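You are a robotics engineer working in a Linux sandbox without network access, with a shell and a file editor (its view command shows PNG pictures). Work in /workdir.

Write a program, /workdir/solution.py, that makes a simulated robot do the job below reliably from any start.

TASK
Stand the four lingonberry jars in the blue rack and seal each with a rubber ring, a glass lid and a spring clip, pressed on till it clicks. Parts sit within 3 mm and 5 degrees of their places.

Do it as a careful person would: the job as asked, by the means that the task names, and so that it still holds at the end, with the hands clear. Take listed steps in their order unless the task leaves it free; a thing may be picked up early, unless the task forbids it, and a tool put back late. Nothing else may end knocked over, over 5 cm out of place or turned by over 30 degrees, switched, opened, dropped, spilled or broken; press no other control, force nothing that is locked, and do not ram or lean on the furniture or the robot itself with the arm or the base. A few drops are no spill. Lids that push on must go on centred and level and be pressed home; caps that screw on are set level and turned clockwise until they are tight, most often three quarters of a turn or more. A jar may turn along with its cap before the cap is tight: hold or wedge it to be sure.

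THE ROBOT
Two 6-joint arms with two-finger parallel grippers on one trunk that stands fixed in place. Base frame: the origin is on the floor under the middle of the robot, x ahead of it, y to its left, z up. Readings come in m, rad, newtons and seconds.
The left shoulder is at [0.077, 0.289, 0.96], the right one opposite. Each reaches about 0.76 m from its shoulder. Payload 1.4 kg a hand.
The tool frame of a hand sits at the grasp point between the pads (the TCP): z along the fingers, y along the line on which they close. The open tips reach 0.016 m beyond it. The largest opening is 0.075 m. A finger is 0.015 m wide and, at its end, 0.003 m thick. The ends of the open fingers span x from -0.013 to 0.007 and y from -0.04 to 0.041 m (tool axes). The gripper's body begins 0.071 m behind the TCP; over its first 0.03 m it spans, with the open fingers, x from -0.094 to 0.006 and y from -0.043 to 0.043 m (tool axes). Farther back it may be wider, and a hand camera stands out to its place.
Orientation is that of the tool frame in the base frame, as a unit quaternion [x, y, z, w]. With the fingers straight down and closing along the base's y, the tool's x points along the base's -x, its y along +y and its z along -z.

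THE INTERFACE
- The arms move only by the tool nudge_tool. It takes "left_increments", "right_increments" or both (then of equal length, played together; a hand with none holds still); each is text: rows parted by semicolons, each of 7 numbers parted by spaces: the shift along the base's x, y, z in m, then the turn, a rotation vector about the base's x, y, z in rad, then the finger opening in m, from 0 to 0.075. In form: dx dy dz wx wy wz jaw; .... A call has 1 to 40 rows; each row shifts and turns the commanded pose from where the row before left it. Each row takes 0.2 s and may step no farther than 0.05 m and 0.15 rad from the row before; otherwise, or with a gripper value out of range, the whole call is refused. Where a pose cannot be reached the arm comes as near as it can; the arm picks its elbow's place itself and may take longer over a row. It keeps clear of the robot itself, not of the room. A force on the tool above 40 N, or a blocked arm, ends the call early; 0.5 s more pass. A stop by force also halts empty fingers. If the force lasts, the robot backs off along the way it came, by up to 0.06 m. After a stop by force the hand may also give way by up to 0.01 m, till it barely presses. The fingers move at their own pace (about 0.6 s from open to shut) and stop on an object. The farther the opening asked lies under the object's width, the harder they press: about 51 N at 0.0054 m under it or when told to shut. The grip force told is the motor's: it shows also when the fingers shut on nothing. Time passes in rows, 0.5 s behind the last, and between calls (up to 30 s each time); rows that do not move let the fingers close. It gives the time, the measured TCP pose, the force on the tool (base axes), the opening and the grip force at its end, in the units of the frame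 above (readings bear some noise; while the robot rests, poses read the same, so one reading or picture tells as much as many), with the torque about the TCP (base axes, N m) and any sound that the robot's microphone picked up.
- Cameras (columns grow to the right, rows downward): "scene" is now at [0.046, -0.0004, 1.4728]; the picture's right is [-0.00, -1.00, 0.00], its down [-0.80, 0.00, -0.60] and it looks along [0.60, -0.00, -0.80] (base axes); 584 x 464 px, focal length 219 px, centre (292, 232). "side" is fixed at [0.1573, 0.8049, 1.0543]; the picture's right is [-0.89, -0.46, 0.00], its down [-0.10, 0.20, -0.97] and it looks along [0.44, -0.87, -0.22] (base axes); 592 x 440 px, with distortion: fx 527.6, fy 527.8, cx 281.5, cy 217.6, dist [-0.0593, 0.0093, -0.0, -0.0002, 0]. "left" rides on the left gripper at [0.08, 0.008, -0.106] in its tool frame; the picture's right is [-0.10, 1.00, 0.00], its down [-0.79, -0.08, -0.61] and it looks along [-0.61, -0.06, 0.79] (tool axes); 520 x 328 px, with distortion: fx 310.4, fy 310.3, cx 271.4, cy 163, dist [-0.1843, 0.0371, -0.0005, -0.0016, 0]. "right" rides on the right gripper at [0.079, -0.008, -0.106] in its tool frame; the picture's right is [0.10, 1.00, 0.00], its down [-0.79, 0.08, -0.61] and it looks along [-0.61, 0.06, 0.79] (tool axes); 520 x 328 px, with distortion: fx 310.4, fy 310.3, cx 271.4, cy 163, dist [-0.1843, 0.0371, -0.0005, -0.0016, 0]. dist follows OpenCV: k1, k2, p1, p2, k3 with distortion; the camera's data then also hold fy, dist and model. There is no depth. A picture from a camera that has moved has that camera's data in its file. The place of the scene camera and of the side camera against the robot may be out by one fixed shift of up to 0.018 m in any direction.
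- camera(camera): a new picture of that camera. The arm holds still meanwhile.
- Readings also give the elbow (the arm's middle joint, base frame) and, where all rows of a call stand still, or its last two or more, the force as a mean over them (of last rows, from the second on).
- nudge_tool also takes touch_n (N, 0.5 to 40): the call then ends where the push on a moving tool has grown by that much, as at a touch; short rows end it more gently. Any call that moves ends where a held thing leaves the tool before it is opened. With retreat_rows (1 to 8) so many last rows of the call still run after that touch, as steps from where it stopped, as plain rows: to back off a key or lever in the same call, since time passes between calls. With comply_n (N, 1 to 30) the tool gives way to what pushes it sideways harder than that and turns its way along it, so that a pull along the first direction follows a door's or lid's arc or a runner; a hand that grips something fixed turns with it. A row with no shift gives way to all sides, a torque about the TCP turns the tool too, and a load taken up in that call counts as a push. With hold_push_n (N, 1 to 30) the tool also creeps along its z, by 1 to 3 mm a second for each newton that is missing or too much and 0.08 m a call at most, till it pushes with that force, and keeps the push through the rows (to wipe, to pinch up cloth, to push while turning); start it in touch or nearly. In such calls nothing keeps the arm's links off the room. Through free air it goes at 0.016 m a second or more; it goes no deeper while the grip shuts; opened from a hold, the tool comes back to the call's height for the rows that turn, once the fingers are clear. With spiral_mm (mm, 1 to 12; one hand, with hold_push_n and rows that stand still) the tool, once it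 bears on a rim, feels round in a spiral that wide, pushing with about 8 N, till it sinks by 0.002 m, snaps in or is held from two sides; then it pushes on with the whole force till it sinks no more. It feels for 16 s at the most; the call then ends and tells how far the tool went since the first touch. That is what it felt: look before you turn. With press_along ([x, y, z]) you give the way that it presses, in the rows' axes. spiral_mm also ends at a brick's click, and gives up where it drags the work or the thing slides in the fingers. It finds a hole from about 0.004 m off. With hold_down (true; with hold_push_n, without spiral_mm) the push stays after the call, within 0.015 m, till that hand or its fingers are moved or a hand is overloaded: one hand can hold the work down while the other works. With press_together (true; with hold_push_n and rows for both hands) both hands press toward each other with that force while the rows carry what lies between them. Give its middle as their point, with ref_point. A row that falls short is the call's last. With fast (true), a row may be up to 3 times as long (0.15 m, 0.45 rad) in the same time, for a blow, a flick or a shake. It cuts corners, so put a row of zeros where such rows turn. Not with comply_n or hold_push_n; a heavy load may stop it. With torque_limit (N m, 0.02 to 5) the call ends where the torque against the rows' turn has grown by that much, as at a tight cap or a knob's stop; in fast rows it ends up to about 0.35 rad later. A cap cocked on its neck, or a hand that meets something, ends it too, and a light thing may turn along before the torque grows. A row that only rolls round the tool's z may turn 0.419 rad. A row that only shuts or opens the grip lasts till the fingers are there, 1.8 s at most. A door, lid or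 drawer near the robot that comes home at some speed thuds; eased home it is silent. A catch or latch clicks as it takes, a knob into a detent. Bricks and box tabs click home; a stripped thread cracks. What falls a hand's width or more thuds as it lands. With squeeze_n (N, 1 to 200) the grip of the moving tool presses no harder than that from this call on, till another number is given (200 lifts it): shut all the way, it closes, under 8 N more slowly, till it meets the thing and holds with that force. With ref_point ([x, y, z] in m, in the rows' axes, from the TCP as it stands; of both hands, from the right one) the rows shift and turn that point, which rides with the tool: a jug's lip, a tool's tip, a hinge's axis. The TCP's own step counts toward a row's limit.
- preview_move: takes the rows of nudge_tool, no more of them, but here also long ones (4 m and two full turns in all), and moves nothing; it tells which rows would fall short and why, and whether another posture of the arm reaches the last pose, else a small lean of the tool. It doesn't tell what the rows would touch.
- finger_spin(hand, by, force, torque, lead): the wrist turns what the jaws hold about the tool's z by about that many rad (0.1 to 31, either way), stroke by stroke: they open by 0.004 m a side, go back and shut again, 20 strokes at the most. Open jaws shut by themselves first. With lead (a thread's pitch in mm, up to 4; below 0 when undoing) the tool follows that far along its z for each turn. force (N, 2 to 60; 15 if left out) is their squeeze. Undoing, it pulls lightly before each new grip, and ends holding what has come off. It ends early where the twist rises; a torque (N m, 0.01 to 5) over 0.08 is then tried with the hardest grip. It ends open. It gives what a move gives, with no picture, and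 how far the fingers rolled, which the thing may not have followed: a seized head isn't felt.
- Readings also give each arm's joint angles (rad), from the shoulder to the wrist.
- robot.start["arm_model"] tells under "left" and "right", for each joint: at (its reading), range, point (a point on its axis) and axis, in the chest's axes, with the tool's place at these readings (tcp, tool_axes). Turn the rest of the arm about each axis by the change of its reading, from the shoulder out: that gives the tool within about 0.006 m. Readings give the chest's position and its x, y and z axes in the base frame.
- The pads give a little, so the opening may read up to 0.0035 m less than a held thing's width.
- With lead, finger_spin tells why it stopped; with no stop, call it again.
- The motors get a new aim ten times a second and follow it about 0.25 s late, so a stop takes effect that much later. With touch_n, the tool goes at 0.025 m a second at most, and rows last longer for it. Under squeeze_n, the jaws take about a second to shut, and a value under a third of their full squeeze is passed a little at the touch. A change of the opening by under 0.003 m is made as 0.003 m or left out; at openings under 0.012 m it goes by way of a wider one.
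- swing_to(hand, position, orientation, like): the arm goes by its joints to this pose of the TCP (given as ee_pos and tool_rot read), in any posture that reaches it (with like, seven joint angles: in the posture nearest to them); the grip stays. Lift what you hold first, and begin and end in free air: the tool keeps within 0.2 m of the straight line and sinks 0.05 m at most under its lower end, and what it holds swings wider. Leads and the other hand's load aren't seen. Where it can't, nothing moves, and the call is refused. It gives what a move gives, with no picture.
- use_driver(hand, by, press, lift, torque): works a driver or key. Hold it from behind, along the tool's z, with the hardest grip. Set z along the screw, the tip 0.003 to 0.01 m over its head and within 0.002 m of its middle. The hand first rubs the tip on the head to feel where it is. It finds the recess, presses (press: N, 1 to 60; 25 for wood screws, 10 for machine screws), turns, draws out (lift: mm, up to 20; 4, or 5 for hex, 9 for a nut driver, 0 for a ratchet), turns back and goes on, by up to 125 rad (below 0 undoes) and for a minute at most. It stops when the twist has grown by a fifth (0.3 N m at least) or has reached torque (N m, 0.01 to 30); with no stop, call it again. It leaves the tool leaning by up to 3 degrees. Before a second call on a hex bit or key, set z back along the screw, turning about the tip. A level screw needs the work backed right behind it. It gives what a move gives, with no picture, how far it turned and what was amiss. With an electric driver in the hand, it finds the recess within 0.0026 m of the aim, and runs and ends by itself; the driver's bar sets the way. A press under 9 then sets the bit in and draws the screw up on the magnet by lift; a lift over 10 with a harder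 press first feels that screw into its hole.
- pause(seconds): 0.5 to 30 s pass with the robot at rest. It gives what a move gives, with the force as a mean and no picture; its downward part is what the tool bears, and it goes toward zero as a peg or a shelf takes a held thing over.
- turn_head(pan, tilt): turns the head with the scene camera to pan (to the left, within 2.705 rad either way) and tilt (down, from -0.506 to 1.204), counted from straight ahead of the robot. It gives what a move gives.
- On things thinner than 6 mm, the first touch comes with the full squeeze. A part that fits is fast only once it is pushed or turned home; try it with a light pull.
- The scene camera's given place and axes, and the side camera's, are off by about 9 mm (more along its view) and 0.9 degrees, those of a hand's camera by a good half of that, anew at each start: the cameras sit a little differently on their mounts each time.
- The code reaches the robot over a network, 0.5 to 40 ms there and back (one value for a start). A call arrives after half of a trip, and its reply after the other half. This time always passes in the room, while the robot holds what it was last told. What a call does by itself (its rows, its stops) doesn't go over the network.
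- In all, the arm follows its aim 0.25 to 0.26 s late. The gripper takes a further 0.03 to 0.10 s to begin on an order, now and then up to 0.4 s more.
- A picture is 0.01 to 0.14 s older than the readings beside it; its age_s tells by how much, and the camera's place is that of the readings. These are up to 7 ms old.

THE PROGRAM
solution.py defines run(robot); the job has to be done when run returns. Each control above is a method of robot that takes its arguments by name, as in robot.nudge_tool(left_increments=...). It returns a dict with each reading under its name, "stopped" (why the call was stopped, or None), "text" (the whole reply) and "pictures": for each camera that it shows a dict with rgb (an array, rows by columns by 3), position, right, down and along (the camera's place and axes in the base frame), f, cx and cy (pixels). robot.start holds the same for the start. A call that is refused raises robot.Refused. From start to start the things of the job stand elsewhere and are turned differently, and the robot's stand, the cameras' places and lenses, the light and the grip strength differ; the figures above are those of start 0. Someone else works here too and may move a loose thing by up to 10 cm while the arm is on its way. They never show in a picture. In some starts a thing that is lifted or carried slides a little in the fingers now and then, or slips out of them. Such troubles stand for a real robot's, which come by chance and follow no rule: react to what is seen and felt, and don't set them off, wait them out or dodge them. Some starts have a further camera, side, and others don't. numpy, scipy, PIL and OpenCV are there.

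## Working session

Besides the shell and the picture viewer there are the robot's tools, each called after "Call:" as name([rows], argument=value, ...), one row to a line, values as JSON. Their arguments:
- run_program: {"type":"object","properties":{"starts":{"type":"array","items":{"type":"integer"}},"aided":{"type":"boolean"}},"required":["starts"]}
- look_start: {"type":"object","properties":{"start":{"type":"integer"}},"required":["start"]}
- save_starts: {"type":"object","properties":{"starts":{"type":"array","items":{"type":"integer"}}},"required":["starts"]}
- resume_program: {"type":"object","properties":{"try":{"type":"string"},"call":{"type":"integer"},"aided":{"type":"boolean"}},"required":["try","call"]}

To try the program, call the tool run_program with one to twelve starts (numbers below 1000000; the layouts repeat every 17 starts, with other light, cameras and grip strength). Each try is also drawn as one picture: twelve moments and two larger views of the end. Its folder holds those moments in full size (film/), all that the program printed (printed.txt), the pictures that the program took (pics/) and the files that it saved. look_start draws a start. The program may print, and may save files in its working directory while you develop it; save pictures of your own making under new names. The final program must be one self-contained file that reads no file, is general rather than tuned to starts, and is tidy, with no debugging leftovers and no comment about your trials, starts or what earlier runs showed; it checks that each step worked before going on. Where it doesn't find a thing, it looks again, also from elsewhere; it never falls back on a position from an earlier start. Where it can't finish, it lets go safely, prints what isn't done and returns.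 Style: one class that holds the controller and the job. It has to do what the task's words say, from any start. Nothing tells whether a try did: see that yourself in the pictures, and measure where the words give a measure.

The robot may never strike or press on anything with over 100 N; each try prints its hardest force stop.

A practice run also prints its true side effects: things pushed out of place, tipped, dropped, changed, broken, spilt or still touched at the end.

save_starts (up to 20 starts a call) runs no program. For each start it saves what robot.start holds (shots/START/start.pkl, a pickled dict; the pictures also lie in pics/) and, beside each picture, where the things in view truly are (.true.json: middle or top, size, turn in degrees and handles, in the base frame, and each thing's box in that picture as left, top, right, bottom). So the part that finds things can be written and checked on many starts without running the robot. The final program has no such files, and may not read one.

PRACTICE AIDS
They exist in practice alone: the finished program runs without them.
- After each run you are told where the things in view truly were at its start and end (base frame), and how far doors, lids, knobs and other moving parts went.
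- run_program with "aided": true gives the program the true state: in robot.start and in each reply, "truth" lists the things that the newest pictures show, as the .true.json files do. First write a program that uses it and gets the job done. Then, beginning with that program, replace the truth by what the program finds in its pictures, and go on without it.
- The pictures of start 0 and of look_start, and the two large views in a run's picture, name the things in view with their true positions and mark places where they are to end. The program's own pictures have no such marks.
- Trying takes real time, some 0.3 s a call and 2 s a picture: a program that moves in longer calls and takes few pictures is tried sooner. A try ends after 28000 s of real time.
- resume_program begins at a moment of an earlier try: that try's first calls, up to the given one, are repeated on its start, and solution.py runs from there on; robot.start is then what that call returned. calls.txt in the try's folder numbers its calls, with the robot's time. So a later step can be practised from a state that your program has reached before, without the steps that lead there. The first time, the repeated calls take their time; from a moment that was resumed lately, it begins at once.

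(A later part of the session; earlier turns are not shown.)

View /workdir/v/a.png

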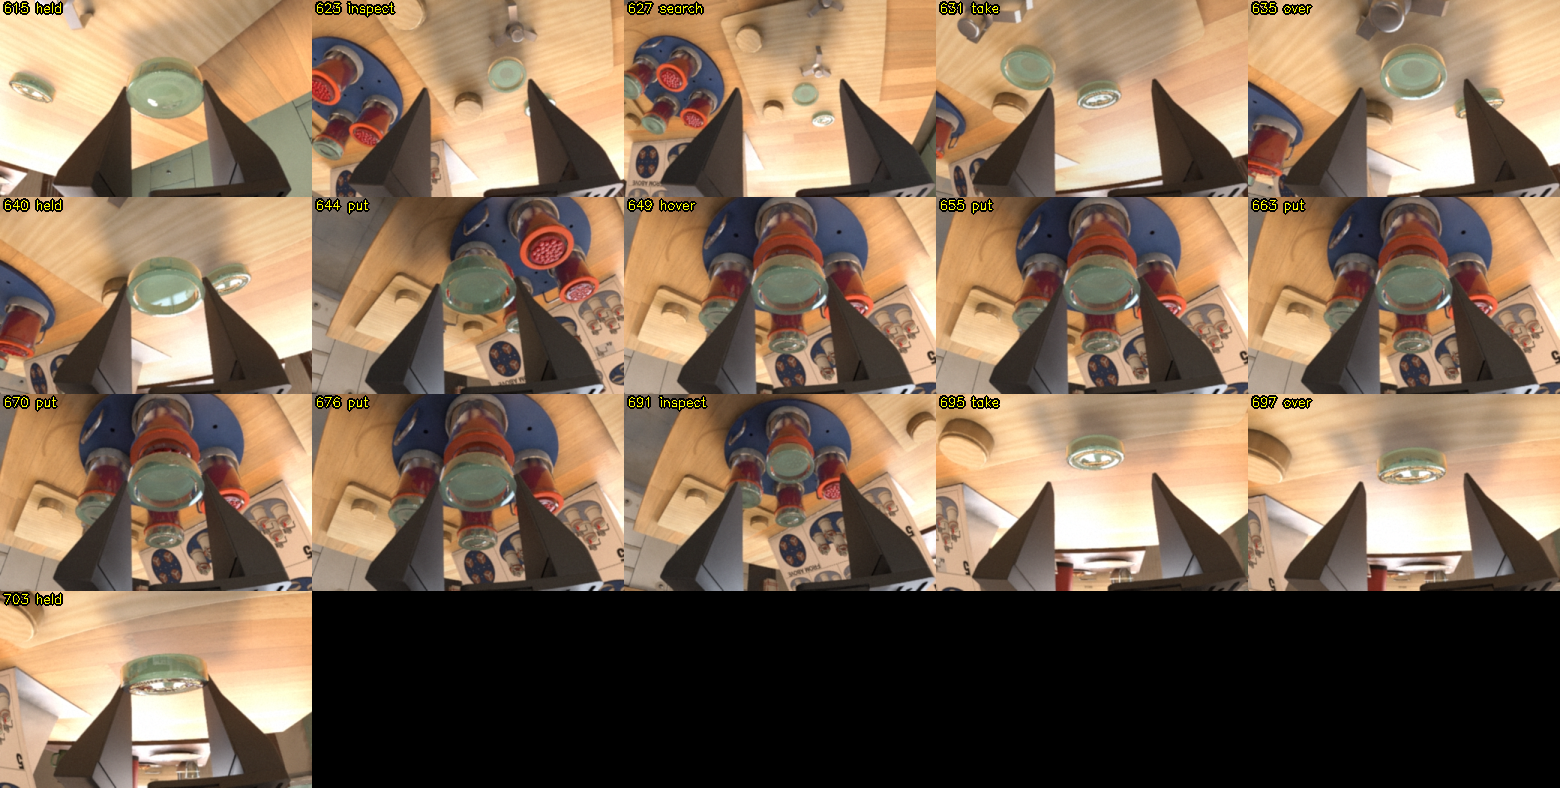

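```bash
cd /workdir && md5sum solution.py job.py old/*.py | head -20 && wc -l src/*.py && cat src/d_zzjob.py
```

```text
440437b3242d929e0b60ced0844941aa  solution.py
0224c9805a9882af8f11a4f7beffa558  job.py
f5e35166d3de5c8afd8b9416164bb054  old/a_base.py
b80579093c439dbc0ee429f5dffd061a  old/a_base_ctx7b.py
8f1b2c62142154095d9be8feb2ffd352  old/b_vis.py
7ca566a325587fd17df28f260e5aa796  old/c_arm.py
c2fd00561503f5d3b79cdc0efa806d4f  old/cand_v4.py
0d0b25e4599281c390d9782aa9b81d9a  old/cand_v4b.py
0224c9805a9882af8f11a4f7beffa558  old/cand_v5.py
7e4ed7fdaa9b0b591ed07ad87cd2592d  old/d_find.py
802a0ca4317f9250ba298d07d9990a3b  old/d_plan.py
1fd3e2c116fc439608f0df753b8f843e  old/d_take.py
ea66c5bf641fd262836d852cff7e9819  old/d_zput.py
d271e866712c89210c1736cd56fd25ca  old/d_zzjob.py
53b65f01e89d5c1ee2e32be1a18707a8  old/final_v1.py
0f903ea3e56e57b5f0095700b0afdace  old/final_v2.py
440437b3242d929e0b60ced0844941aa  old/final_v3.py
   572 src/a_base.py
   313 src/b_vis.py
   380 src/c_arm.py
   171 src/d_find.py
   161 src/d_plan.py
   236 src/d_take.py
   149 src/d_zput.py
   139 src/d_zzjob.py
  2121 total

    # ------------------------------------------------------------ the job

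    def examine(self, arm, view, well, thing):
        """Finds how a part lies on its well, and gives "seated", "crooked" or "missing"."""
        kind, seat = thing.kind, self.seat(well, thing.kind)
        if kind == "jar":
            jar = self.sight_jar(arm, view, well)
            return "seated" if jar and has_colour(view, jar) else "missing"
        view = self.toward(arm, view, seat)
        found = locate(view, kind, seated_poses(kind, seat), 0.02)
        if found.score < PARTS[kind].shown or not has_colour(view, found):
            return "missing"
        self.update(thing, found)
        tilt = tilt_of(found.frame)
        if kind == "lid":
            lid = at_rest([view], changed(found, frame=np.eye(3)), [seat[2]])
            jar = self.sight_jar(arm, self.masked(arm, view, [lid]), well)
            off = flat(lid.position - jar.position) if jar else np.zeros(3)
            thing.frame = found.frame if tilt > 13 * DEG else tilt_to(unit(UP + off))
            return "seated" if tilt < 13 * DEG and np.linalg.norm(off) < 0.0035 else "crooked"
        return "seated" if (thing.clicked if kind == "clip" else tilt < 5 * DEG) else "crooked"

    def inspect(self, arm, well, thing):
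        """Checks a part that has come down on a well, and centres a crooked ring or lid. If it then sits right, it
        counts as fitted."""
        for pinches in range(5):
            state = "missing"
            if self.on_rack(arm.aim[0]):
                view = self.look_near(arm, arm.aim[0] + 0.03 * arm.aim[1][:, 2], arm.aim[1], points_of(thing))
                state = self.examine(arm, view, well, thing)
            if state == "missing":
                self.find_rack_again()
                view = self.look_at(arm, self.seat(well, "ring"), 0.23, 0, -10 * DEG, 0.9)
                state = self.examine(arm, view, well, thing) if view else state
            if state != "crooked" or thing.kind == "clip" or pinches == 4:
                break
            arm = self.centre(well, thing)
        if state == "seated":
            thing.well, thing.position = well, self.seat(well, thing.kind)
            well.stack.append(thing)
            needed = [other for other in self.things if not other.well and not self.all_fitted(other.kind)]
            self.things = self.fitted() + needed
        if state == "missing":
            thing.position, thing.frame = self.seat(well, thing.kind), np.eye(3)
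            self.lose(thing)

    def recover(self, arm):
        """Frees the hand after a move that went wrong. A part that has slipped out is looked for under the hand."""
        if self.holds(arm) and self.attempt(self.put_back, arm):
            return
        load, place = arm.load, flat(self.pose(arm)[0])
        if load or tips_height(*self.pose(arm)) < NECK_TOP + 0.04:
            self.let_go(arm, PARTS[load.thing.kind].approach if load else arm.jaw)
        if load and apart(place, load.grasp[0]) > 0.04:
            load.thing.position, load.thing.frame = place + UP * BOARD, np.eye(3)
            if not self.on_rack(place):
                self.look_for(arm, load.thing)

    def attempt(self, step, *arguments):
        """Runs a step, and tells whether it went through."""
        try:
            step(*arguments)
            return True
        except (RuntimeError, self.robot.Refused) as trouble:
            self.report(trouble)
            return False

    def fit_one(self, move):
        """Brings one part to its well. A part that stays on another part is checked where it lies. Where a well keeps
        refusing its part, what is already on it is checked again."""
        taken = self.attempt(self.take, move)
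        arm, thing, well = move.arm, move.thing, move.well
        carried = taken and bool(arm.load)
        if not taken or (carried and not self.attempt(self.put, arm, well)):
            well.failures += carried and self.holds(arm)
            self.attempt(self.recover, arm)
        under = [each for each in self.wells if len(each.stack) == len(well.stack) and thing.position[2] > PLATE + 0.045
                 and apart(thing.position, self.seat(each, thing.kind)) < 0.025]
        if under or (carried and self.on_rack(thing.position)):
            self.attempt(self.inspect, arm, (under + [well])[0], thing)
        elif well.failures >= 2 and well.stack:
            below = well.stack.pop()
            below.well, well.failures = None, 0
            self.attempt(self.inspect, arm, well, below)

    def report(self, text):
        print(text)

    def prepare(self):
        """Finds the rack, calibrates both arms on it, and looks over the table."""
        for arm in self.arms:
            self.park(arm)
        self.spot_rack()
        for arm in self.arms:
            self.learn_arm(arm)
            self.expect(self.rack.position + Y * 0.33 * arm.side, 0.2)
        self.search(PARTS, 12)

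    def fit_all(self, level, kind):
        """Gives each well that is ready for it a part of this kind."""
        self.stage, searches = kind, 2
        for _ in range(16):
            wells = [well for well in self.wells if len(well.stack) == level]
            if not wells:
                return
            self.search([kind], 4 * (len(wells) == len(self.wells)))
            move = self.next_move(kind, wells)
            if move:
                self.fit_one(move)
            elif searches:
                searches -= 1
                self.look_again(kind)
            else:
                return

    def work(self):
        """Fits all jars, then all rings, lids and clips. A second round makes up for what the first one has left."""
        self.prepare()
        for level, kind in 2 * list(enumerate(PARTS)):
            self.fit_all(level, kind)

    def finish(self):
        """Leaves the hands empty and clear, and tells what isn't done."""
        for arm in self.arms:
            if arm.load:
                self.attempt(self.recover, arm)
            self.attempt(self.park, arm)
        for number, well in enumerate(self.wells, 1):
            lacking = list(PARTS)[len(well.stack):]
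            self.report(f"Well {number}: " + (f"not done, it lacks {', '.join(lacking)}" if lacking else "jar sealed"))


def run(robot):
    preserver = Preserver(robot)
    try:
        preserver.attempt(preserver.work)
    finally:
        preserver.finish()
```

```bash
cd /workdir && cat src/d_zput.py
```

```text
    # ------------------------------------------------------------ putting a part in its place

    def sight_seat(self, arm, view, well):
        """Where the load's seat is as seen in this picture, or None."""
        kind = arm.load.thing.kind
        if kind != "jar":
            jar = self.sight_jar(arm, view, well)
            return jar and jar.position + UP * (PARTS[kind].seat - PARTS["jar"].seat)
        rack = self.sight_rack(arm, view)
        if rack:
            self.move_rack(rack.position, rack.frame)
        return rack and rack.position + rack.frame @ well.place + UP * (PARTS["jar"].seat - PLATE)

    def find_seat(self, arm, well):
        """Looks at a well from near the pose that puts the load there. Gives the seat and the yaw for that pose."""
        kind = arm.load.thing.kind
        for _ in range(3):
            self.make_way(arm)
            seat = self.seat(well, kind)
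            cost, yaw = self.put_cost(arm, seat, self.obstacles(*well.stack))
            if cost > AWKWARD:
                raise RuntimeError(f"the {kind} can't be brought to its place as it lies in the hand")
            position, frame = self.put_pose(arm, seat, yaw)
            if kind == "jar":
                rims = [self.seat(each, kind) + circle(8, RIM_OUTER, 0.01)
                        for each in self.wells + [well] if not each.stack]
                lean = min(angle_between(-UP, frame[:, 2]), 10 * DEG)
                view = self.look_near(arm, position + UP * 0.03, hand_frame(yaw, lean), np.vstack(rims))
            else:
                view = self.look_near(arm, position, frame, flat(seat) + cylinder(0.029, 0.77, 0.82))
            self.see_load(arm, view)
            seat = self.sight_seat(arm, view, well)
            if seat is not None:
                return seat, yaw
            self.find_rack_again()
        raise RuntimeError(f"the place for the {kind} can't be seen")

    def lower(self, arm, position, frame, seat):
        """Brings the load down from over its seat, and tells whether it got there. Fingertips that reach below the load
        stop it that much higher. A ring is held just over the jar's neck, where the inner finger would land."""
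        part = PARTS[arm.load.thing.kind]
        overhang = max(seat[2] - tips_height(position, frame), 0)
        if arm.load.thing.kind == "ring":
            self.steady(arm, position + UP * (NECK_TOP - part.seat + overhang + 0.002), frame, 0.0007)
            return True
        self.steady(arm, position + UP * (part.hover - 0.008), frame)
        self.check(arm, self.glide(arm, position - UP * 0.005, step=0.004, fade=FADE[-2:]))
        reached = self.pose(arm)[0]
        return reached[2] - position[2] < max(part.caught, overhang + 0.003) and apart(reached, position) < 0.008

    def put(self, arm, well):
        """Sets the load on its seat and lets go. Where it is caught on the way down, or a clip doesn't click, it is
        lifted and tried a little to one side."""
        def seated():
            pose = self.put_pose(arm, seat, yaw)
            if self.room(arm, *pose, self.obstacles(*well.stack), part.approach) < -0.004:
                raise RuntimeError(f"the {thing.kind} has turned too far in the hand")
            return pose

        thing, part = arm.load.thing, PARTS[arm.load.thing.kind]
        self.heard = ""
        seat, yaw = self.find_seat(arm, well)
        position, frame = seated()
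        self.check(arm, self.travel(arm, *self.raised(arm, (position, frame), position[2] + part.hover + 0.015)))
        for aside in (0 * X, 0 * X, X, -X, Y, -Y):
            self.steady(arm, position + UP * part.hover, frame, 0.002)
            view = self.picture(arm)
            self.see_load(arm, view)
            seen = self.sight_seat(arm, view, well)
            if seen is not None and apart(seen, seat) < 0.007:
                seat = seen
            position, frame = seated()
            down = self.lower(arm, position + turn(UP * yaw) @ aside * 0.6 * min(part.caught, 0.007), frame, seat)
            if down and (thing.kind != "clip" or self.press(arm)):
                break
            self.check(arm, self.slide(arm, UP * (position[2] + part.hover - arm.aim[0][2])))
        else:
            thing.refusals += 1
            raise RuntimeError(f"the {thing.kind} doesn't go down onto its seat")
        thing.position, thing.frame = seat, levelled(self.pose(arm)[1] @ arm.load.frame)
        self.let_go(arm, part.approach)
        thing.clicked = "snap" in self.heard

    def press(self, arm):
        """Pushes straight down, each time harder, until the clip clicks or the hand slides aside, and tells whether it
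        has clicked. Each joint is commanded as far beyond its angle as the push bends it, and eased off before the call
        ends, or the arm would count as blocked."""
        start = self.pose(arm)[0]
        for force in range(12, 50, 4):
            q, ramp = self.joints(arm), list(range(4, force, 4))
            bend, shake = -pad_moves(arm.side, q)[:, 2] / STIFFNESS, dither(arm.side, q)
            pushes = ramp + [force] * 4 + ramp[::-1]
            path = [q + arm.bias + bend * push + shake * (-1) ** i for i, push in enumerate(pushes)]
            if "snap" in self.heard or apart(self.pose(arm)[0], start) > 0.008 or not self.send(arm, path):
                break
        self.send(arm, [self.joints(arm) + arm.bias])
        arm.aim = self.pose(arm)
        return "snap" in self.heard

    def let_go(self, arm, opening):
        """Opens the hand and draws it back."""
        arm.load = None
        self.grip(arm, opening)
        arm.aim = self.pose(arm)
        back = unit(UP - arm.aim[1][:, 2])
        self.slide(arm, self.raised(arm, (arm.aim[0] + back * 0.03, arm.aim[1]), 0)[0] - arm.aim[0], 0.012)
        arm.jaw = OPEN

    def set_down(self, arm, position, frame):
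        """Lowers the hand from over this pose, step by step, till the table bears the load, and lets go."""
        thing = arm.load.thing
        self.check(arm, self.travel(arm, *self.raised(arm, (position, frame), position[2] + 0.04)))
        self.steady(arm, position + UP * 0.02, frame, 0.002)
        for height in np.arange(0.008, -0.025, -0.005):
            done = self.glide(arm, position + UP * height, fade=FADE[-2:])
            if not done or self.pose(arm)[0][2] > position[2] + height + 0.004:
                break
        position, frame = self.pose(arm)
        thing.position, thing.frame = position + frame @ arm.load.position, frame @ arm.load.frame
        self.let_go(arm, PARTS[thing.kind].approach)

    def put_back(self, arm):
        """Sets the load down where it came from: level if the arm can do that, or else as it was taken."""
        self.make_way(arm)
        thing = arm.load.thing
        place = flat(middle_of(thing)) + UP * (BOARD if is_lying(thing) else thing.position[2])
        cost, yaw = self.put_cost(arm, place, self.obstacles(thing, *self.beneath(thing)))
        position, frame = self.put_pose(arm, place, yaw) if cost < AWKWARD else arm.load.grasp
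        lowest = ((arm.load.position + BODY[thing.kind] @ arm.load.frame.T) @ frame[2]).min()
        self.set_down(arm, flat(position) + UP * (place[2] - lowest), frame)

    def centre(self, well, thing):
        """A ring or lid that has come down on the jar's neck drops round it when it is pinched together with the
        flange. The fingers go down clear of both. Gives the arm that did it."""
        place, low = self.seat(well, "ring"), flat(thing.frame[:, 2])
        arm, position, frame = self.pinch_pose(self.arms, place, -0.007, unit(low), self.obstacles(thing, *well.stack))
        self.make_way(arm)
        self.reach_over(arm, position, frame, OPEN, 0.042)
        view = self.picture(arm)
        found = locate(view, thing.kind, seated_poses(thing.kind, self.seat(well, thing.kind)), 0.02)
        jar = self.sight_jar(arm, self.masked(arm, view, [found]) if thing.kind == "lid" else view, well)
        middle = jar.position if jar else found.position
        position = position + flat(middle - place)
        self.reach_in(arm, position + flat(found.position - middle) / 2)
        self.glide(arm, position, fade=FADE[-2:])
        self.grip(arm, 0, 10)
        self.let_go(arm, OPEN)
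        return arm
```

```bash
cd /workdir && cat src/b_vis.py
```

```text
# ---------------------------------------------------------------- finding things

def blue_disc(view, near, within):
    """The middle of the blue patch that best matches the rack's plate, or None. Cameras differ in how blue it shows."""
    tones, options = blueness(cv2.GaussianBlur(view.rgb, (0, 0), 1)), []
    for least in (0.2, 0.1, 0.0, -0.1):
        blue = ((tones > least) & (view.hidden == 0)).astype(np.uint8)
        blue = cv2.morphologyEx(blue, cv2.MORPH_OPEN, np.ones((3, 3)))
        for pixels in blobs(cv2.morphologyEx(blue, cv2.MORPH_CLOSE, np.ones((5, 5))), 400):
            rim = on_level(view, cv2.convexHull(pixels.astype(np.int32))[:, 0], PLATE)[:, :2].astype(np.float32)
            middle, radius = cv2.minEnclosingCircle(rim / MM)
            middle = np.r_[np.array(middle) * MM, PLATE]
            mismatch = abs(radius * MM / PLATE_RADIUS - 1) + abs(cv2.contourArea(rim) / (np.pi * PLATE_RADIUS ** 2) - 1)
            if apart(middle, near) < within and mismatch < 0.7 and np.median(tones[pixels[:, 1], pixels[:, 0]]) > 0.15:
                options.append((mismatch + apart(middle, near), middle))
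    return min(options, key=lambda option: option[0])[1] if options else None


def find_rack(view, near):
    """The full pose of the empty rack in a picture whose own pose is still rough, or None."""
    middle = blue_disc(view, near, 0.15)
    if middle is None:
        return None
    plate = align([view], plate_outline, middle, np.eye(3), [0.02] * 3 + [0.05, 0.05, 0.001], (20, 12, 8, 5))
    rims = np.vstack([well + circle(24, (RIM_INNER + RIM_OUTER) / 2, RIM_HEIGHT) for well in well_places()])
    blurred = blueness(cv2.GaussianBlur(view.rgb, (0, 0), 2))
    frames = [plate.frame @ turn(UP * yaw) for yaw in np.arange(-45, 45, 3) * DEG]
    frame = min(frames, key=lambda frame: sample(blurred, project(view, plate.position + rims @ frame.T)).mean())
    found = align([view], lambda eye: rack_outline(eye, blueness), plate.position, frame, [0.02] * 3 + [0.1] * 3,
                  (10, 7, 5, 3, 2, 2))
    return found if found.fit > 0.55 and found.seen > 150 else None


def edge_field(view):
    """For each pixel, the direction of its edge as a doubled angle, scaled from 0 (no edge) to 1 (a clear one)."""
    if not hasattr(view, "field"):
        levels = np.log(view.rgb + 15)
        grey = levels.mean(2, keepdims=True)
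        bands = np.dstack([cv2.GaussianBlur(grey, (0, 0), 0.8), 2 * cv2.GaussianBlur(levels - grey, (0, 0), 1.1)])
        across, down = cv2.Sobel(bands, -1, 1, 0), cv2.Sobel(bands, -1, 0, 1)
        power = (across ** 2 + down ** 2).sum(2)
        field = np.dstack([(across ** 2 - down ** 2).sum(2), 2 * (across * down).sum(2)])
        view.field = field / (power + 3 * np.median(power[view.hidden == 0]) + 1e-4)[..., None]
    return view.field * (view.hidden == 0)[..., None]


def template(view, outline, position, frame):
    """A body's outline in a picture: its pixels, and what the edge field should be there."""
    curves = outline((view.origin - position) @ frame)
    points, tangents = np.vstack([curve[0] for curve in curves]), np.vstack([curve[1] for curve in curves])
    pixels = project(view, position + points @ frame.T)
    along = unit(project(view, position + (points + 1e-4 * unit(tangents)) @ frame.T) - pixels)
    return pixels, np.stack([along[:, 1] ** 2 - along[:, 0] ** 2, -2 * along[:, 0] * along[:, 1]], 1)


def agreement(views, outline, position, frame):
    """How well the pictures' edges run along a body's outline: about 0 by chance, 1 at best."""
    total, count = 0.0, 0.0
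    for view in views:
        pixels, wanted = template(view, outline, position, frame)
        seen = in_sight(view, pixels)
        total += (sample(edge_field(view), pixels) * wanted)[seen].sum()
        count += seen.sum() + 0.3 * (~seen).sum()
    return total / count


def slide_over(view, outline, poses, radius):
    """Shifts each pose's outline over the picture. Gives (agreement, position, frame) at its best shift, best first."""
    pad = 200
    field = cv2.copyMakeBorder(cv2.GaussianBlur(edge_field(view), (0, 0), 1), pad, pad, pad, pad, cv2.BORDER_CONSTANT)
    found = []
    for position, frame in poses:
        middle = position + frame[:, 2] * 0.02
        reach = int(min(radius * view.focal[0] / np.linalg.norm(middle - view.origin), 80)) + 1
        pixels, wanted = template(view, outline, position, frame)
        scores = np.zeros((2 * reach + 1, 2 * reach + 1), np.float32)
        for (column, row), weights in zip(pixels.round().astype(int) + pad - reach, wanted.astype(np.float32)):
            patch = field[max(row, 0):row + len(scores), max(column, 0):column + len(scores)]
            if patch.shape[:2] == scores.shape:
                scores += patch @ weights
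        shift = np.array(np.unravel_index(scores.argmax(), scores.shape))[::-1] - reach
        moved = on_level(view, project(view, middle) + shift, middle[2]) - middle
        found.append((scores.max() / len(pixels), position + moved, frame))
    return sorted(found, key=lambda option: -option[0])


def resting_poses(kind, place):
    """The ways in which a part may rest near this place: level, astride a board's edge, or on its side."""
    place = flat(place)
    if kind == "ring":
        return ([(place + UP * height, np.eye(3)) for height in (ON_PUCK, BOARD, TABLE)]
                + [(place + UP * ON_PUCK, turn(axis * tilt * DEG)) for tilt in (14, 30) for axis in circle(tilt // 2)])
    lean, ways = {"jar": (14 * DEG, 16), "lid": (17 * DEG, 8), "clip": (12 * DEG, 6)}[kind]
    stances = [(place + UP * height, np.eye(3)) for height in (BOARD, TABLE)]
    stances += [(place + UP * (TABLE + 0.007), turn(axis * lean)) for axis in circle(ways)]
    if kind == "clip":
        return [(position, frame @ turn(UP * yaw)) for position, frame in stances for yaw in CLIP_YAWS]
    if kind == "jar":
        stances = [(place + UP * position[2] - flat(frame[:, 2]) * 0.06, frame) for position, frame in stances]
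        stances += [(place + UP * (height + 0.027) - flat(axis) * 0.036, tilt_to(unit(axis + UP * 0.04)))
                    for axis in circle(72) for height in (TABLE, BOARD)]
    return stances


def seated_poses(kind, seat):
    """The ways in which a part may lie on a jar."""
    if kind == "clip":
        return [(seat + UP * rise, turn(UP * yaw)) for rise in (0, 0.008) for yaw in CLIP_YAWS]
    return [(seat, np.eye(3))] + [(seat + UP * 0.005, turn(axis * tilt * DEG))
                                  for tilt in (12, 26) for axis in circle(tilt // 2)]


def tilt_of(frame):
    return angle_between(UP, frame[:, 2])


def is_level(frame):
    return tilt_of(frame) < 6 * DEG


def levelled(frame):
    return tilt_to(frame[:, 2]).T @ frame


def top_of(thing):
    return thing.position + thing.frame[:, 2] * PARTS[thing.kind].top


def middle_of(thing):
    return thing.position + thing.frame @ BODY[thing.kind].mean(0) if is_lying(thing) else top_of(thing)


def is_lying(thing):
    return thing.kind == "jar" and thing.frame[2, 2] < 0.5


def is_on_peg(thing):
    return thing.kind == "ring" and not thing.propped and bool(abs(thing.position[2] - ON_PUCK) < 0.008)


def is_stuck(thing):
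    """Whether a ring sits on its peg so that no finger gets inside it."""
    return is_on_peg(thing) and (tilt_of(thing.frame) < HANG - 10 * DEG or thing.missed)


def peg_of(ring):
    return flat(ring.position) - flat(ring.frame[:, 2]) * HANG_SHIFT / np.sin(HANG) + UP * ON_PUCK


def hanging(peg, low):
    """The pose of a ring that hangs aslant on this peg, with its low side in this direction."""
    return peg + low * HANG_SHIFT, turn(np.cross(UP, low) * HANG)


def points_of(thing):
    return thing.position + BODY[thing.kind] @ thing.frame.T


def fit_part(views, kind, position, frame, spread, outline=None):
    """Aligns a part's outline and scores how well it fits."""
    outline = outline or OUTLINE[kind]
    found = align(views, outline, position, frame, spread, (4, 3, 2, 2))
    found.kind, found.score = kind, np.sqrt(max(agreement(views, outline, found.position, found.frame), 0) * found.fit)
    return found


def squareness(view, jar):
    """How much redder a lying jar's outline is in the corners at its foot than in those at its neck."""
    aside = unit(np.cross(UP, (view.origin - jar.position) @ jar.frame)) * (FRUIT[0] + HEAP[0]) / 2
    corners = np.array([[sense * aside + UP * (height + rise) for sense in (-1, 1) for rise in (0, 0.002, 0.004)]
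                        for height in (0.008, 0.06)])
    foot, neck = redness(sample(view.rgb, project(view, jar.position + corners @ jar.frame.T))).mean(1)
    return np.clip(foot - neck, -0.4, 0.4)


def locate_jar(view, poses, radius):
    """The best fit of a jar. Its outline says little of its slope, so each stance is fitted nearly as it is."""
    ranked = slide_over(view, jar_outline, poses, radius)
    options = []
    for least, most, count in ((0, 6, 2), (6, 60, 4), (60, 180, 8)):
        stances = [option[1:] for option in ranked if least * DEG <= tilt_of(option[2]) < most * DEG][:count]
        options += [fit_part([view], "jar", *stance, [0.005, 0.005, 0.003, 0.01, 0.01, 0.03]) for stance in stances]
    return max(options, key=lambda jar: jar.score + (0.2 * squareness(view, jar) - 0.05 if is_lying(jar)
                                                     else 0.03 * is_level(jar.frame)))


def locate(view, kind, poses, radius, tries=5):
    """The best fit of a part among these poses, each shifted by up to `radius`. A level one is preferred. One that lies
    deep in the table has taken a reflection inside the part for its outline."""
    def rating(found):
        sunk = max(TABLE - 0.008 - points_of(found)[:, 2].min(), 0)
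        steep = kind == "ring" and tilt_of(found.frame) > HANG + 5 * DEG
        return found.score + 0.05 * is_level(found.frame) - 0.15 * steep - 20 * sunk

    if kind == "jar":
        return locate_jar(view, poses, radius)
    ranked = slide_over(view, OUTLINE[kind], poses, radius)
    level = [option for option in ranked[tries:] if is_level(option[2])]
    return max((fit_part([view], kind, position, frame, [0.005] * 3 + [0.1] * 3)
                for _, position, frame in ranked[:tries] + level[:1]), key=rating)


def at_rest(views, found, heights):
    """Fits a level part again, knowing that it stands at one of these heights. Rounded edges make a part look a little
    smaller, and so lower, than it is."""
    seen_at = found.position[2] + (0.0035 if found.kind == "lid" else 0.0012)
    height = min(heights, key=lambda height: abs(height - seen_at))
    if not is_level(found.frame) or abs(height - seen_at) > 0.008:
        return found
    top, eye, rise = top_of(found), views[-1].origin, PARTS[found.kind].top
    position = eye + (top - eye) * (height + rise - eye[2]) / (top[2] - eye[2]) - UP * rise
    return fit_part(views, found.kind, position, levelled(found.frame), [0.005, 0.005, 0.0003, 0.003, 0.003, 0.1])


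def has_colour(view, found):
    """Whether a jar's fruit and a ring's wall show red, and a lid green, where the fit has them."""
    def red(points, percentile):
        pixels = project(view, found.position + points @ found.frame.T)
        values = redness(sample(view.rgb, pixels))[in_sight(view, pixels)]
        return np.percentile(values, percentile) if len(values) > 8 else np.nan

    on_jar = found.position[2] > PARTS["ring"].seat - 0.015
    if found.kind == "jar":
        return red(np.vstack([cylinder(0.012, 0.055, 0.066), circle(12, 0.012, 0.035)]), 85) > 0.42
    if found.kind == "ring":
        wall = red(circle(24, WALL, RING[2]), 30)
        return wall > 0.25 and (on_jar or wall > red(circle(24, 0.012, RING[2]), 50) + 0.2)
    most = 0.25 if on_jar else np.fmax(0.12, red(circle(24, 0.036), 50) - 0.08)
    return found.kind == "clip" or red(circle(24, 0.0255, LID[2]), 40) < most


def shows_hollow(view, lid):
    """Whether a lid is upside down. Its inner wall then mirrors the table, in a crescent between its rim and floor."""
    def band(inner, outer):
        points = MM * (np.linspace(inner, outer, 11)[:, None] * rays[:, None] + UP * 12)
        return redness(sample(view.rgb, project(view, lid.position + points @ lid.frame.T)))

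    away = unit(flat((lid.position - view.origin) @ lid.frame))
    rays = np.array([turn(UP * sense * angle * DEG) @ away for angle in range(40, 81, 10) for sense in (-1, 1)])
    floor, wall, rim = np.median(band(10, 15), 1), band(19, 24).max(1), band(24, 27.5).min(1)
    return np.median(wall - np.maximum(floor, rim)) > 0.12


def sureness(found):
    return found.score - PARTS[found.kind].sure


def is_credible(view, found):
    return sureness(found) > 0 and has_colour(view, found) and (found.kind != "clip" or tilt_of(found.frame) < 24 * DEG)


def from_above(view, height):
    """The picture as a map of the table at this height, in 2 mm cells: their places, colours, and which are seen."""
    places = np.dstack([*np.meshgrid(np.arange(0.15, 0.8, 0.002), np.arange(-0.7, 0.7, 0.002), indexing="ij")])
    places = np.dstack([places, np.full(places.shape[:2], height)])
    pixels = project(view, places)
    offsets = places - view.origin
    facing = (unit(offsets) @ view.axes[:, 2] > 0.6) & (unit(offsets)[..., 2] < -0.55)
    return places, sample(view.rgb, pixels), in_sight(view, pixels) & facing


def well_shown(view):
    """Which places of the table a picture shows from above, near enough, and with room for a part round them."""
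    offsets = SPOTS - view.origin
    whole = np.all([in_sight(view, project(view, SPOTS + shift)) for shift in circle(6, 0.03, 0.015)], 0)
    facing = (unit(offsets)[..., 2] < -0.6) & (unit(offsets) @ view.axes[:, 2] > 0.65)
    return whole & facing & (np.linalg.norm(offsets, axis=2) < 0.52)


def band_mean(values, seen, inner, outer):
    """The mean of a map's seen cells between two distances, in mm, from each cell."""
    distance = 2 * np.hypot(*np.mgrid[-25:26, -25:26])
    band = ((distance >= inner) & (distance <= outer)).astype(np.float32)
    weight = cv2.filter2D(seen.astype(np.float32), -1, band)
    return cv2.filter2D((values * seen).astype(np.float32), -1, band) / np.maximum(weight, 1)


def clip_likeness(colours, seen):
    """How well a map's edges form a clip's hub and three arms round each cell."""
    field = edge_field(Record(rgb=colours, hidden=(~seen).astype(np.uint8)))
    above = Record(origin=UP * 10, axes=np.array([Y, X, -UP]).T, focal=np.full(2, 5000.0), centre=np.full(2, 20.0),
                   lens=np.zeros(5))
    best = np.zeros(seen.shape, np.float32)
    for yaw in CLIP_YAWS:
        pixels, wanted = template(above, clip_outline, np.zeros(3), turn(UP * yaw))
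        top = (np.abs(np.linalg.norm(pixels - 20, axis=1) - 9.5) < 4.3)
        kernel = np.zeros((41, 41, 2), np.float32)
        np.add.at(kernel, tuple(pixels[top].round().astype(int).T[::-1]), wanted[top] / top.sum())
        best = np.maximum(best, sum(cv2.filter2D(field[..., i], -1, kernel[..., i]) for i in (0, 1)))
    return best


def suspects(view, kind):
    """The places on the table that look most like a part of this kind."""
    places, colours, seen = from_above(view, {"jar": 0.795, "ring": 0.765, "lid": 0.757, "clip": 0.772}[kind])
    if not seen.any():
        return []
    red = np.clip(redness(colours), -0.15, 1.1)
    if kind == "jar":
        likeness = band_mean(red, seen, 0, 15) - band_mean(red, seen, 38, 50) - 0.25
    elif kind == "ring":
        beside = np.maximum(band_mean(red, seen, 0, 17), band_mean(red, seen, 33, 39))
        likeness = band_mean(red, seen, 22, 28) - beside - 0.12
    elif kind == "lid":
        likeness = band_mean(red, seen, 32, 40) - band_mean(red, seen, 0, 26) - 0.02
        likeness *= band_mean(blueness(colours), seen, 0, 26) < 0.35
    else:
        likeness = clip_likeness(colours, seen) - 0.2
    likeness = likeness * seen
    peaks = (likeness > 0) & (likeness == cv2.dilate(likeness, np.ones((35, 35))))
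    return list(places[peaks][np.argsort(-likeness[peaks])])
```

```bash
cd /workdir && cat src/d_take.py
```

```text
    # ------------------------------------------------------------ taking a part

    def plan_again(self, move):
        """Plans the grasp for where the part is now known to be, and gives its pose."""
        arm, thing = move.arm, move.thing
        if is_lying(thing):
            cost, pose = self.lying_grasp(arm, thing)
        else:
            takes, puts = self.take_options(arm, thing), self.put_options(arm, thing.kind, move.well)
            best = self.best_move(arm, thing, move.well, takes, puts)
            move.yaw, move.lean, move.side = best.yaw, best.lean, best.side
            cost, pose = best.cost, self.take_pose(thing, move.yaw, move.lean, move.side)
        if cost > AWKWARD and is_on_peg(thing) and not is_stuck(thing):
            thing.missed = True
            return self.plan_again(move)
        if cost > AWKWARD:
            raise RuntimeError(f"there is no good way to take the {thing.kind}")
        return pose

    def look_over(self, arm, thing, pose):
        """Looks at a loose part from just over a grasp or, failing that, from above."""
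        arm.jaw = OPEN
        if is_lying(thing) or not self.sight_again(arm, self.look_near(arm, *pose, points_of(thing)), thing, 0.02):
            if not self.look_for(arm, thing):
                raise RuntimeError(f"the {thing.kind} is not where it was")

    def close_look(self, move):
        """Looks at the part until the picture and the planned grasp agree. Gives the grasp's pose."""
        thing, pose = move.thing, self.plan_again(move)
        for _ in range(3):
            self.look_over(move.arm, thing, pose)
            earlier, pose = pose, self.plan_again(move)
            if is_stuck(thing) or (np.linalg.norm(pose[0] - earlier[0]) < 0.02
                                   and np.linalg.norm(turn_between(earlier[1], pose[1])) < 22 * DEG):
                break
        return pose

    def reach_over(self, arm, position, frame, opening, depth):
        """Brings the hand to a pose but for this much along the fingers."""
        arm.jaw = opening
        over = self.raised(arm, (position - frame[:, 2] * depth, frame), 0)[0]
        if np.linalg.norm(turn_between(arm.aim[1], frame)) > 5 * DEG or apart(arm.aim[0], over) > 0.03:
            self.check(arm, self.travel(arm, *self.raised(arm, (over - frame[:, 2] * 0.015, frame), 0)))
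        self.steady(arm, over, frame, 0.002)

    def reach_in(self, arm, position):
        """Brings the fingers round something, first sideways and then along their own length."""
        start, along = arm.aim[0], arm.aim[1][:, 2]
        over = position + along * ((start - position) @ along)
        if np.linalg.norm(over - start) > 0.002:
            self.glide(arm, over, fade=FADE[-2:])
        self.check(arm, self.glide(arm, position, fade=FADE[2:]))
        if np.linalg.norm(self.pose(arm)[0] - position) > 0.0145:
            raise RuntimeError("something is in the fingers' way")

    def aim_again(self, arm, thing):
        """Looks at a part from just over the grasp. Gives how far it lies from where it was thought to be, or None."""
        view = self.picture(arm)
        _, position, frame = slide_over(view, OUTLINE[thing.kind], [(thing.position, thing.frame)], 0.012)[0]
        found = fit_part([view], thing.kind, position, frame, [0.005, 0.005, 0.0005, 0.01, 0.01, 0.05])
        if found.score < PARTS[thing.kind].shown or not has_colour(view, found):
            return None
        shift = flat(top_of(found) - top_of(thing))
        thing.position = thing.position + shift
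        return shift

    def pinch_lightly(self, arm):
        """Closes the fingers on a ring till they press with a few newtons."""
        opening = RING_PINCH
        for _ in range(4):
            self.grip(arm, opening + 0.0035)
            self.grip(arm, opening)
            force = self.reading[arm.name + "_grasp_force"]
            if 0.7 < force < 6.5:
                break
            if force < 30:
                opening += 0.0002 * np.sign(force - 3)

    def loosen(self, move):
        """Lifts a ring off its seat and leaves it hanging aslant on the peg, so that a finger gets inside it.
        The ring is rigid round the peg and soft above it, and only a light pinch gets it from one to the other."""
        def pinch():
            along = low if tilt_of(ring.frame) < HANG - 10 * DEG else unit(flat(ring.frame[:, 2]))
            return self.pinch_pose([arm], peg_of(ring), -0.012, along, self.obstacles(ring))[1:]

        arm, ring, low = move.arm, move.thing, -move.side * across(move.yaw)
        position, frame = pinch()
        self.look_over(arm, ring, (position + UP * 0.012, frame))
        if not is_stuck(ring):
            return
        position, frame = pinch()
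        low = frame[:, 1] * np.sign(frame[:, 1] @ (low - 3 * flat(ring.frame[:, 2])))
        self.reach_over(arm, position, frame, OPEN, 0.024)
        self.reach_in(arm, position)
        self.pinch_lightly(arm)
        self.slide(arm, UP * 0.012, 0.0021)
        self.slide(arm, UP * (position[2] + 0.021 - arm.aim[0][2]), 0.003)
        self.slide(arm, low * HANG_SHIFT, 0.0031)
        self.grip(arm, OPEN)
        self.slide(arm, UP * 0.015)
        (ring.position, ring.frame), ring.missed = hanging(peg_of(ring), low), False

    def take(self, move):
        """Picks a part up. A jar that lies on its side is only stood up. A lid is only turned over if it looks upside
        down, or keeps being refused by its seat."""
        arm, thing, part = move.arm, move.thing, PARTS[move.thing.kind]
        self.make_way(arm)
        for _ in range(4):
            if is_stuck(thing):
                self.loosen(move)
            position, frame = self.close_look(move)
            if not is_stuck(thing):
                break
        thing.tried.append(move.yaw)
        if is_stuck(thing):
            raise RuntimeError("the ring doesn't come off its seat")
        self.reach_over(arm, position, frame, part.approach, part.hover + 0.01)
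        shift = self.aim_again(arm, thing)
        if shift is None and len(thing.tried) % 2:
            raise RuntimeError(f"the {thing.kind} is not where it was")
        thing.missed = True
        self.reach_in(arm, position if shift is None else position + shift)
        position, frame = self.pose(arm)
        offset = (thing.position - position) @ frame
        self.grip(arm, 0, 5 if is_lying(thing) else part.force)
        arm.load = Record(thing=thing, position=offset * (1, abs(move.side), 1), frame=frame.T @ thing.frame,
                          grasp=(position, frame))
        if self.opening(arm) < part.widths[0]:
            self.grip(arm, part.approach)
            raise RuntimeError(f"the fingers have missed the {thing.kind} or its middle")
        self.check(arm)
        if thing.kind == "clip":
            self.grip(arm, 0)
        if is_lying(thing):
            self.rise(arm, 0.08, 0.007)
            return self.stand_up(arm)
        self.rise(arm, 0.05, 0.02)
        self.see_load(arm, self.picture(arm), 0, 42 if thing.kind == "jar" else 0)
        thing.missed = False
        if thing.kind in ("jar", "lid") and is_level(thing.frame) and not self.on_rack(thing.position):
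            self.vacated.append(thing.position)
        if thing.kind == "lid" and (thing.inverted or thing.refusals >= 2):
            self.turn_over(move)

    def see_load(self, arm, view, margin=0.05, swing=0):
        """Finds how the load lies in the hand. It stays between the pads, but may have slid and turned a little there,
        or swung by so many degrees. A new pose has to fit the picture better than the known one by a margin."""
        def rating(found):
            aside = 0 if kind == "ring" else max(abs(top_of(found)[1]) - 0.002, 0)
            beyond = max(found.position[2] + found.frame[2, 2] * BODY[kind][:, 2].max() - FINGER[5, 2], 0)
            return found.score - min(10 * np.linalg.norm(top_of(found) - top_of(known)), 0.1) - 20 * (aside + beyond)

        load, kind = arm.load, arm.load.thing.kind
        self.check(arm)
        tool, tool_frame = view.tool
        rolls, outline = np.array(PARTS[kind].rolls) * DEG, held_jar_outline if kind == "jar" else OUTLINE[kind]
        spread = [0.004, 0.003 if rolls.any() else 0.001, 0.004, max(rolls.max() / 3, 0.02), 0.1, 0.05]
        pitches = np.union1d(PARTS[kind].pitches, np.arange(-swing, swing + 1, 7)) * DEG
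        turns = [turn(Y * pitch) @ turn(X * roll) for pitch, roll in product(pitches, rolls)]
        pivot = top_of(changed(load, kind=kind)) if kind == "jar" else PAD
        poses = [(tool + tool_frame @ (pivot + each @ (load.position - pivot)) - UP * drop,
                  tool_frame @ each @ load.frame) for each, drop in product(turns, (-0.006, 0, 0.005, 0.01))]
        in_hand = changed(view, origin=arm.mount[0], axes=arm.mount[1])
        options = [fit_part([in_hand], kind, (position - tool) @ tool_frame, tool_frame.T @ frame, spread, outline)
                   for _, position, frame in slide_over(view, outline, poses, 0.008)[:2 + 2 * len(rolls)]]
        options.append(fit_part([in_hand], kind, load.position, load.frame, spread, outline))
        known = fit_part([in_hand], kind, load.position, load.frame, [1e-5] * 6, outline)
        found = max(options, key=rating)
        if found.score > max(0.6 * PARTS[kind].sure, known.score + margin * (3 if kind == "ring" else 1)):
            load.position, load.frame = found.position, found.frame
        return changed(found, known=known.score)

    def stand_up(self, arm):
        """A jar that is held lightly by its flange swings until friction stops it, some way off upright. Turning the
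        hand on beyond that sets how it hangs in the hand; then a firm grip keeps it so. It is stood on the table, which
        forgives more tilt than a well does, to be taken from there like the others."""
        jar = arm.load.thing
        for turns in range(4):
            self.see_load(arm, self.picture(arm), 0, 112)
            held_at = np.arctan2(-arm.load.frame[0, 2], -arm.load.frame[2, 2])
            if turns == 3 or (-15 * DEG < held_at < 40 * DEG and self.free_place(arm)[0] < 8):
                break
            position, frame = self.pose(arm)
            lag = abs(np.arcsin(frame @ arm.load.frame[:, 2] @ unit(np.cross(frame[:, 1], UP))))
            wound = np.clip(20 * DEG - lag * np.sign(held_at - 20 * DEG), -35 * DEG, 50 * DEG)
            position = flat(shoulder(arm.side)) + 0.4 * unit(flat(position - shoulder(arm.side))) + UP * 0.91
            poses = [(position, hand_frame(bearing(arm.side, position), lean))
                     for lean in np.linspace(wound, 15 * DEG, 10)]
            self.check(arm, self.travel(arm, *max(poses, key=lambda pose: min(self.slack(arm, *pose), 0))))
        self.grip(arm, 0, PARTS["jar"].force)
        self.see_load(arm, self.picture(arm), 0, 42)
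        cost, place, yaw = self.free_place(arm)
        if cost > AWKWARD:
            raise RuntimeError("there is no place to stand the jar on")
        self.set_down(arm, *self.put_pose(arm, place, yaw))
        jar.tried = []

    def take_across(self, arm, meeting, load):
        """Closes a hand on the lid that the other one holds up. The lid is looked for as if it lay level."""
        def pose(shift):
            return meeting.place + meeting.frame @ (meeting.grasp + shift), meeting.frame @ meeting.hand

        arm.jaw = OPEN
        self.check(arm, self.travel(arm, *pose(UP * 0.06)))
        self.steady(arm, *pose(UP * 0.04), 0.002)
        view = self.picture(arm)
        view.origin, view.axes = (view.origin - meeting.place) @ meeting.frame + UP, meeting.frame.T @ view.axes
        found = locate(view, "lid", [(UP * (1 + rise), np.eye(3)) for rise in (-0.01, 0, 0.01)], 0.025)
        if found.score < PARTS["lid"].shown:
            raise RuntimeError("the other hand doesn't see the lid")
        self.reach_in(arm, pose(found.position - UP)[0])
        self.grip(arm, 0, PARTS["lid"].force)
        if not self.holds(changed(arm, load=load)):
            raise RuntimeError("the other hand has missed the lid")

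    def turn_over(self, move):
        """Passes a lid that is upside down to the other hand, which sets it on the table the right way up."""
        arm, other, lid = move.arm, self.arms[move.arm.side > 0], move.thing
        meeting = self.meeting(arm, other)
        load = meeting and Record(thing=lid, position=-meeting.grasp @ meeting.hand, frame=meeting.hand.T)
        cost, place, yaw = self.free_place(changed(other, load=load)) if load else (np.inf, None, 0.0)
        if cost > AWKWARD or meeting.slack < 0.05:
            raise RuntimeError("there is no good way to turn the lid over")
        self.check(arm, self.travel(arm, *meeting.offer))
        self.steady(arm, *meeting.offer, 0.002)
        if self.attempt(self.take_across, other, meeting, load):
            arm.load, other.load, move.arm = None, load, other
            load.grasp, lid.position, lid.frame = self.put_pose(other, place, yaw), place, np.eye(3)
        empty = self.arms[move.arm.side > 0]
        self.grip(empty, OPEN)
        self.slide(empty, -0.05 * empty.aim[1][:, 2])
        if empty is other:
            raise RuntimeError("the lid isn't turned over")
        lid.tried, lid.refusals, lid.inverted = [], 0, False
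        self.put_back(other)
```

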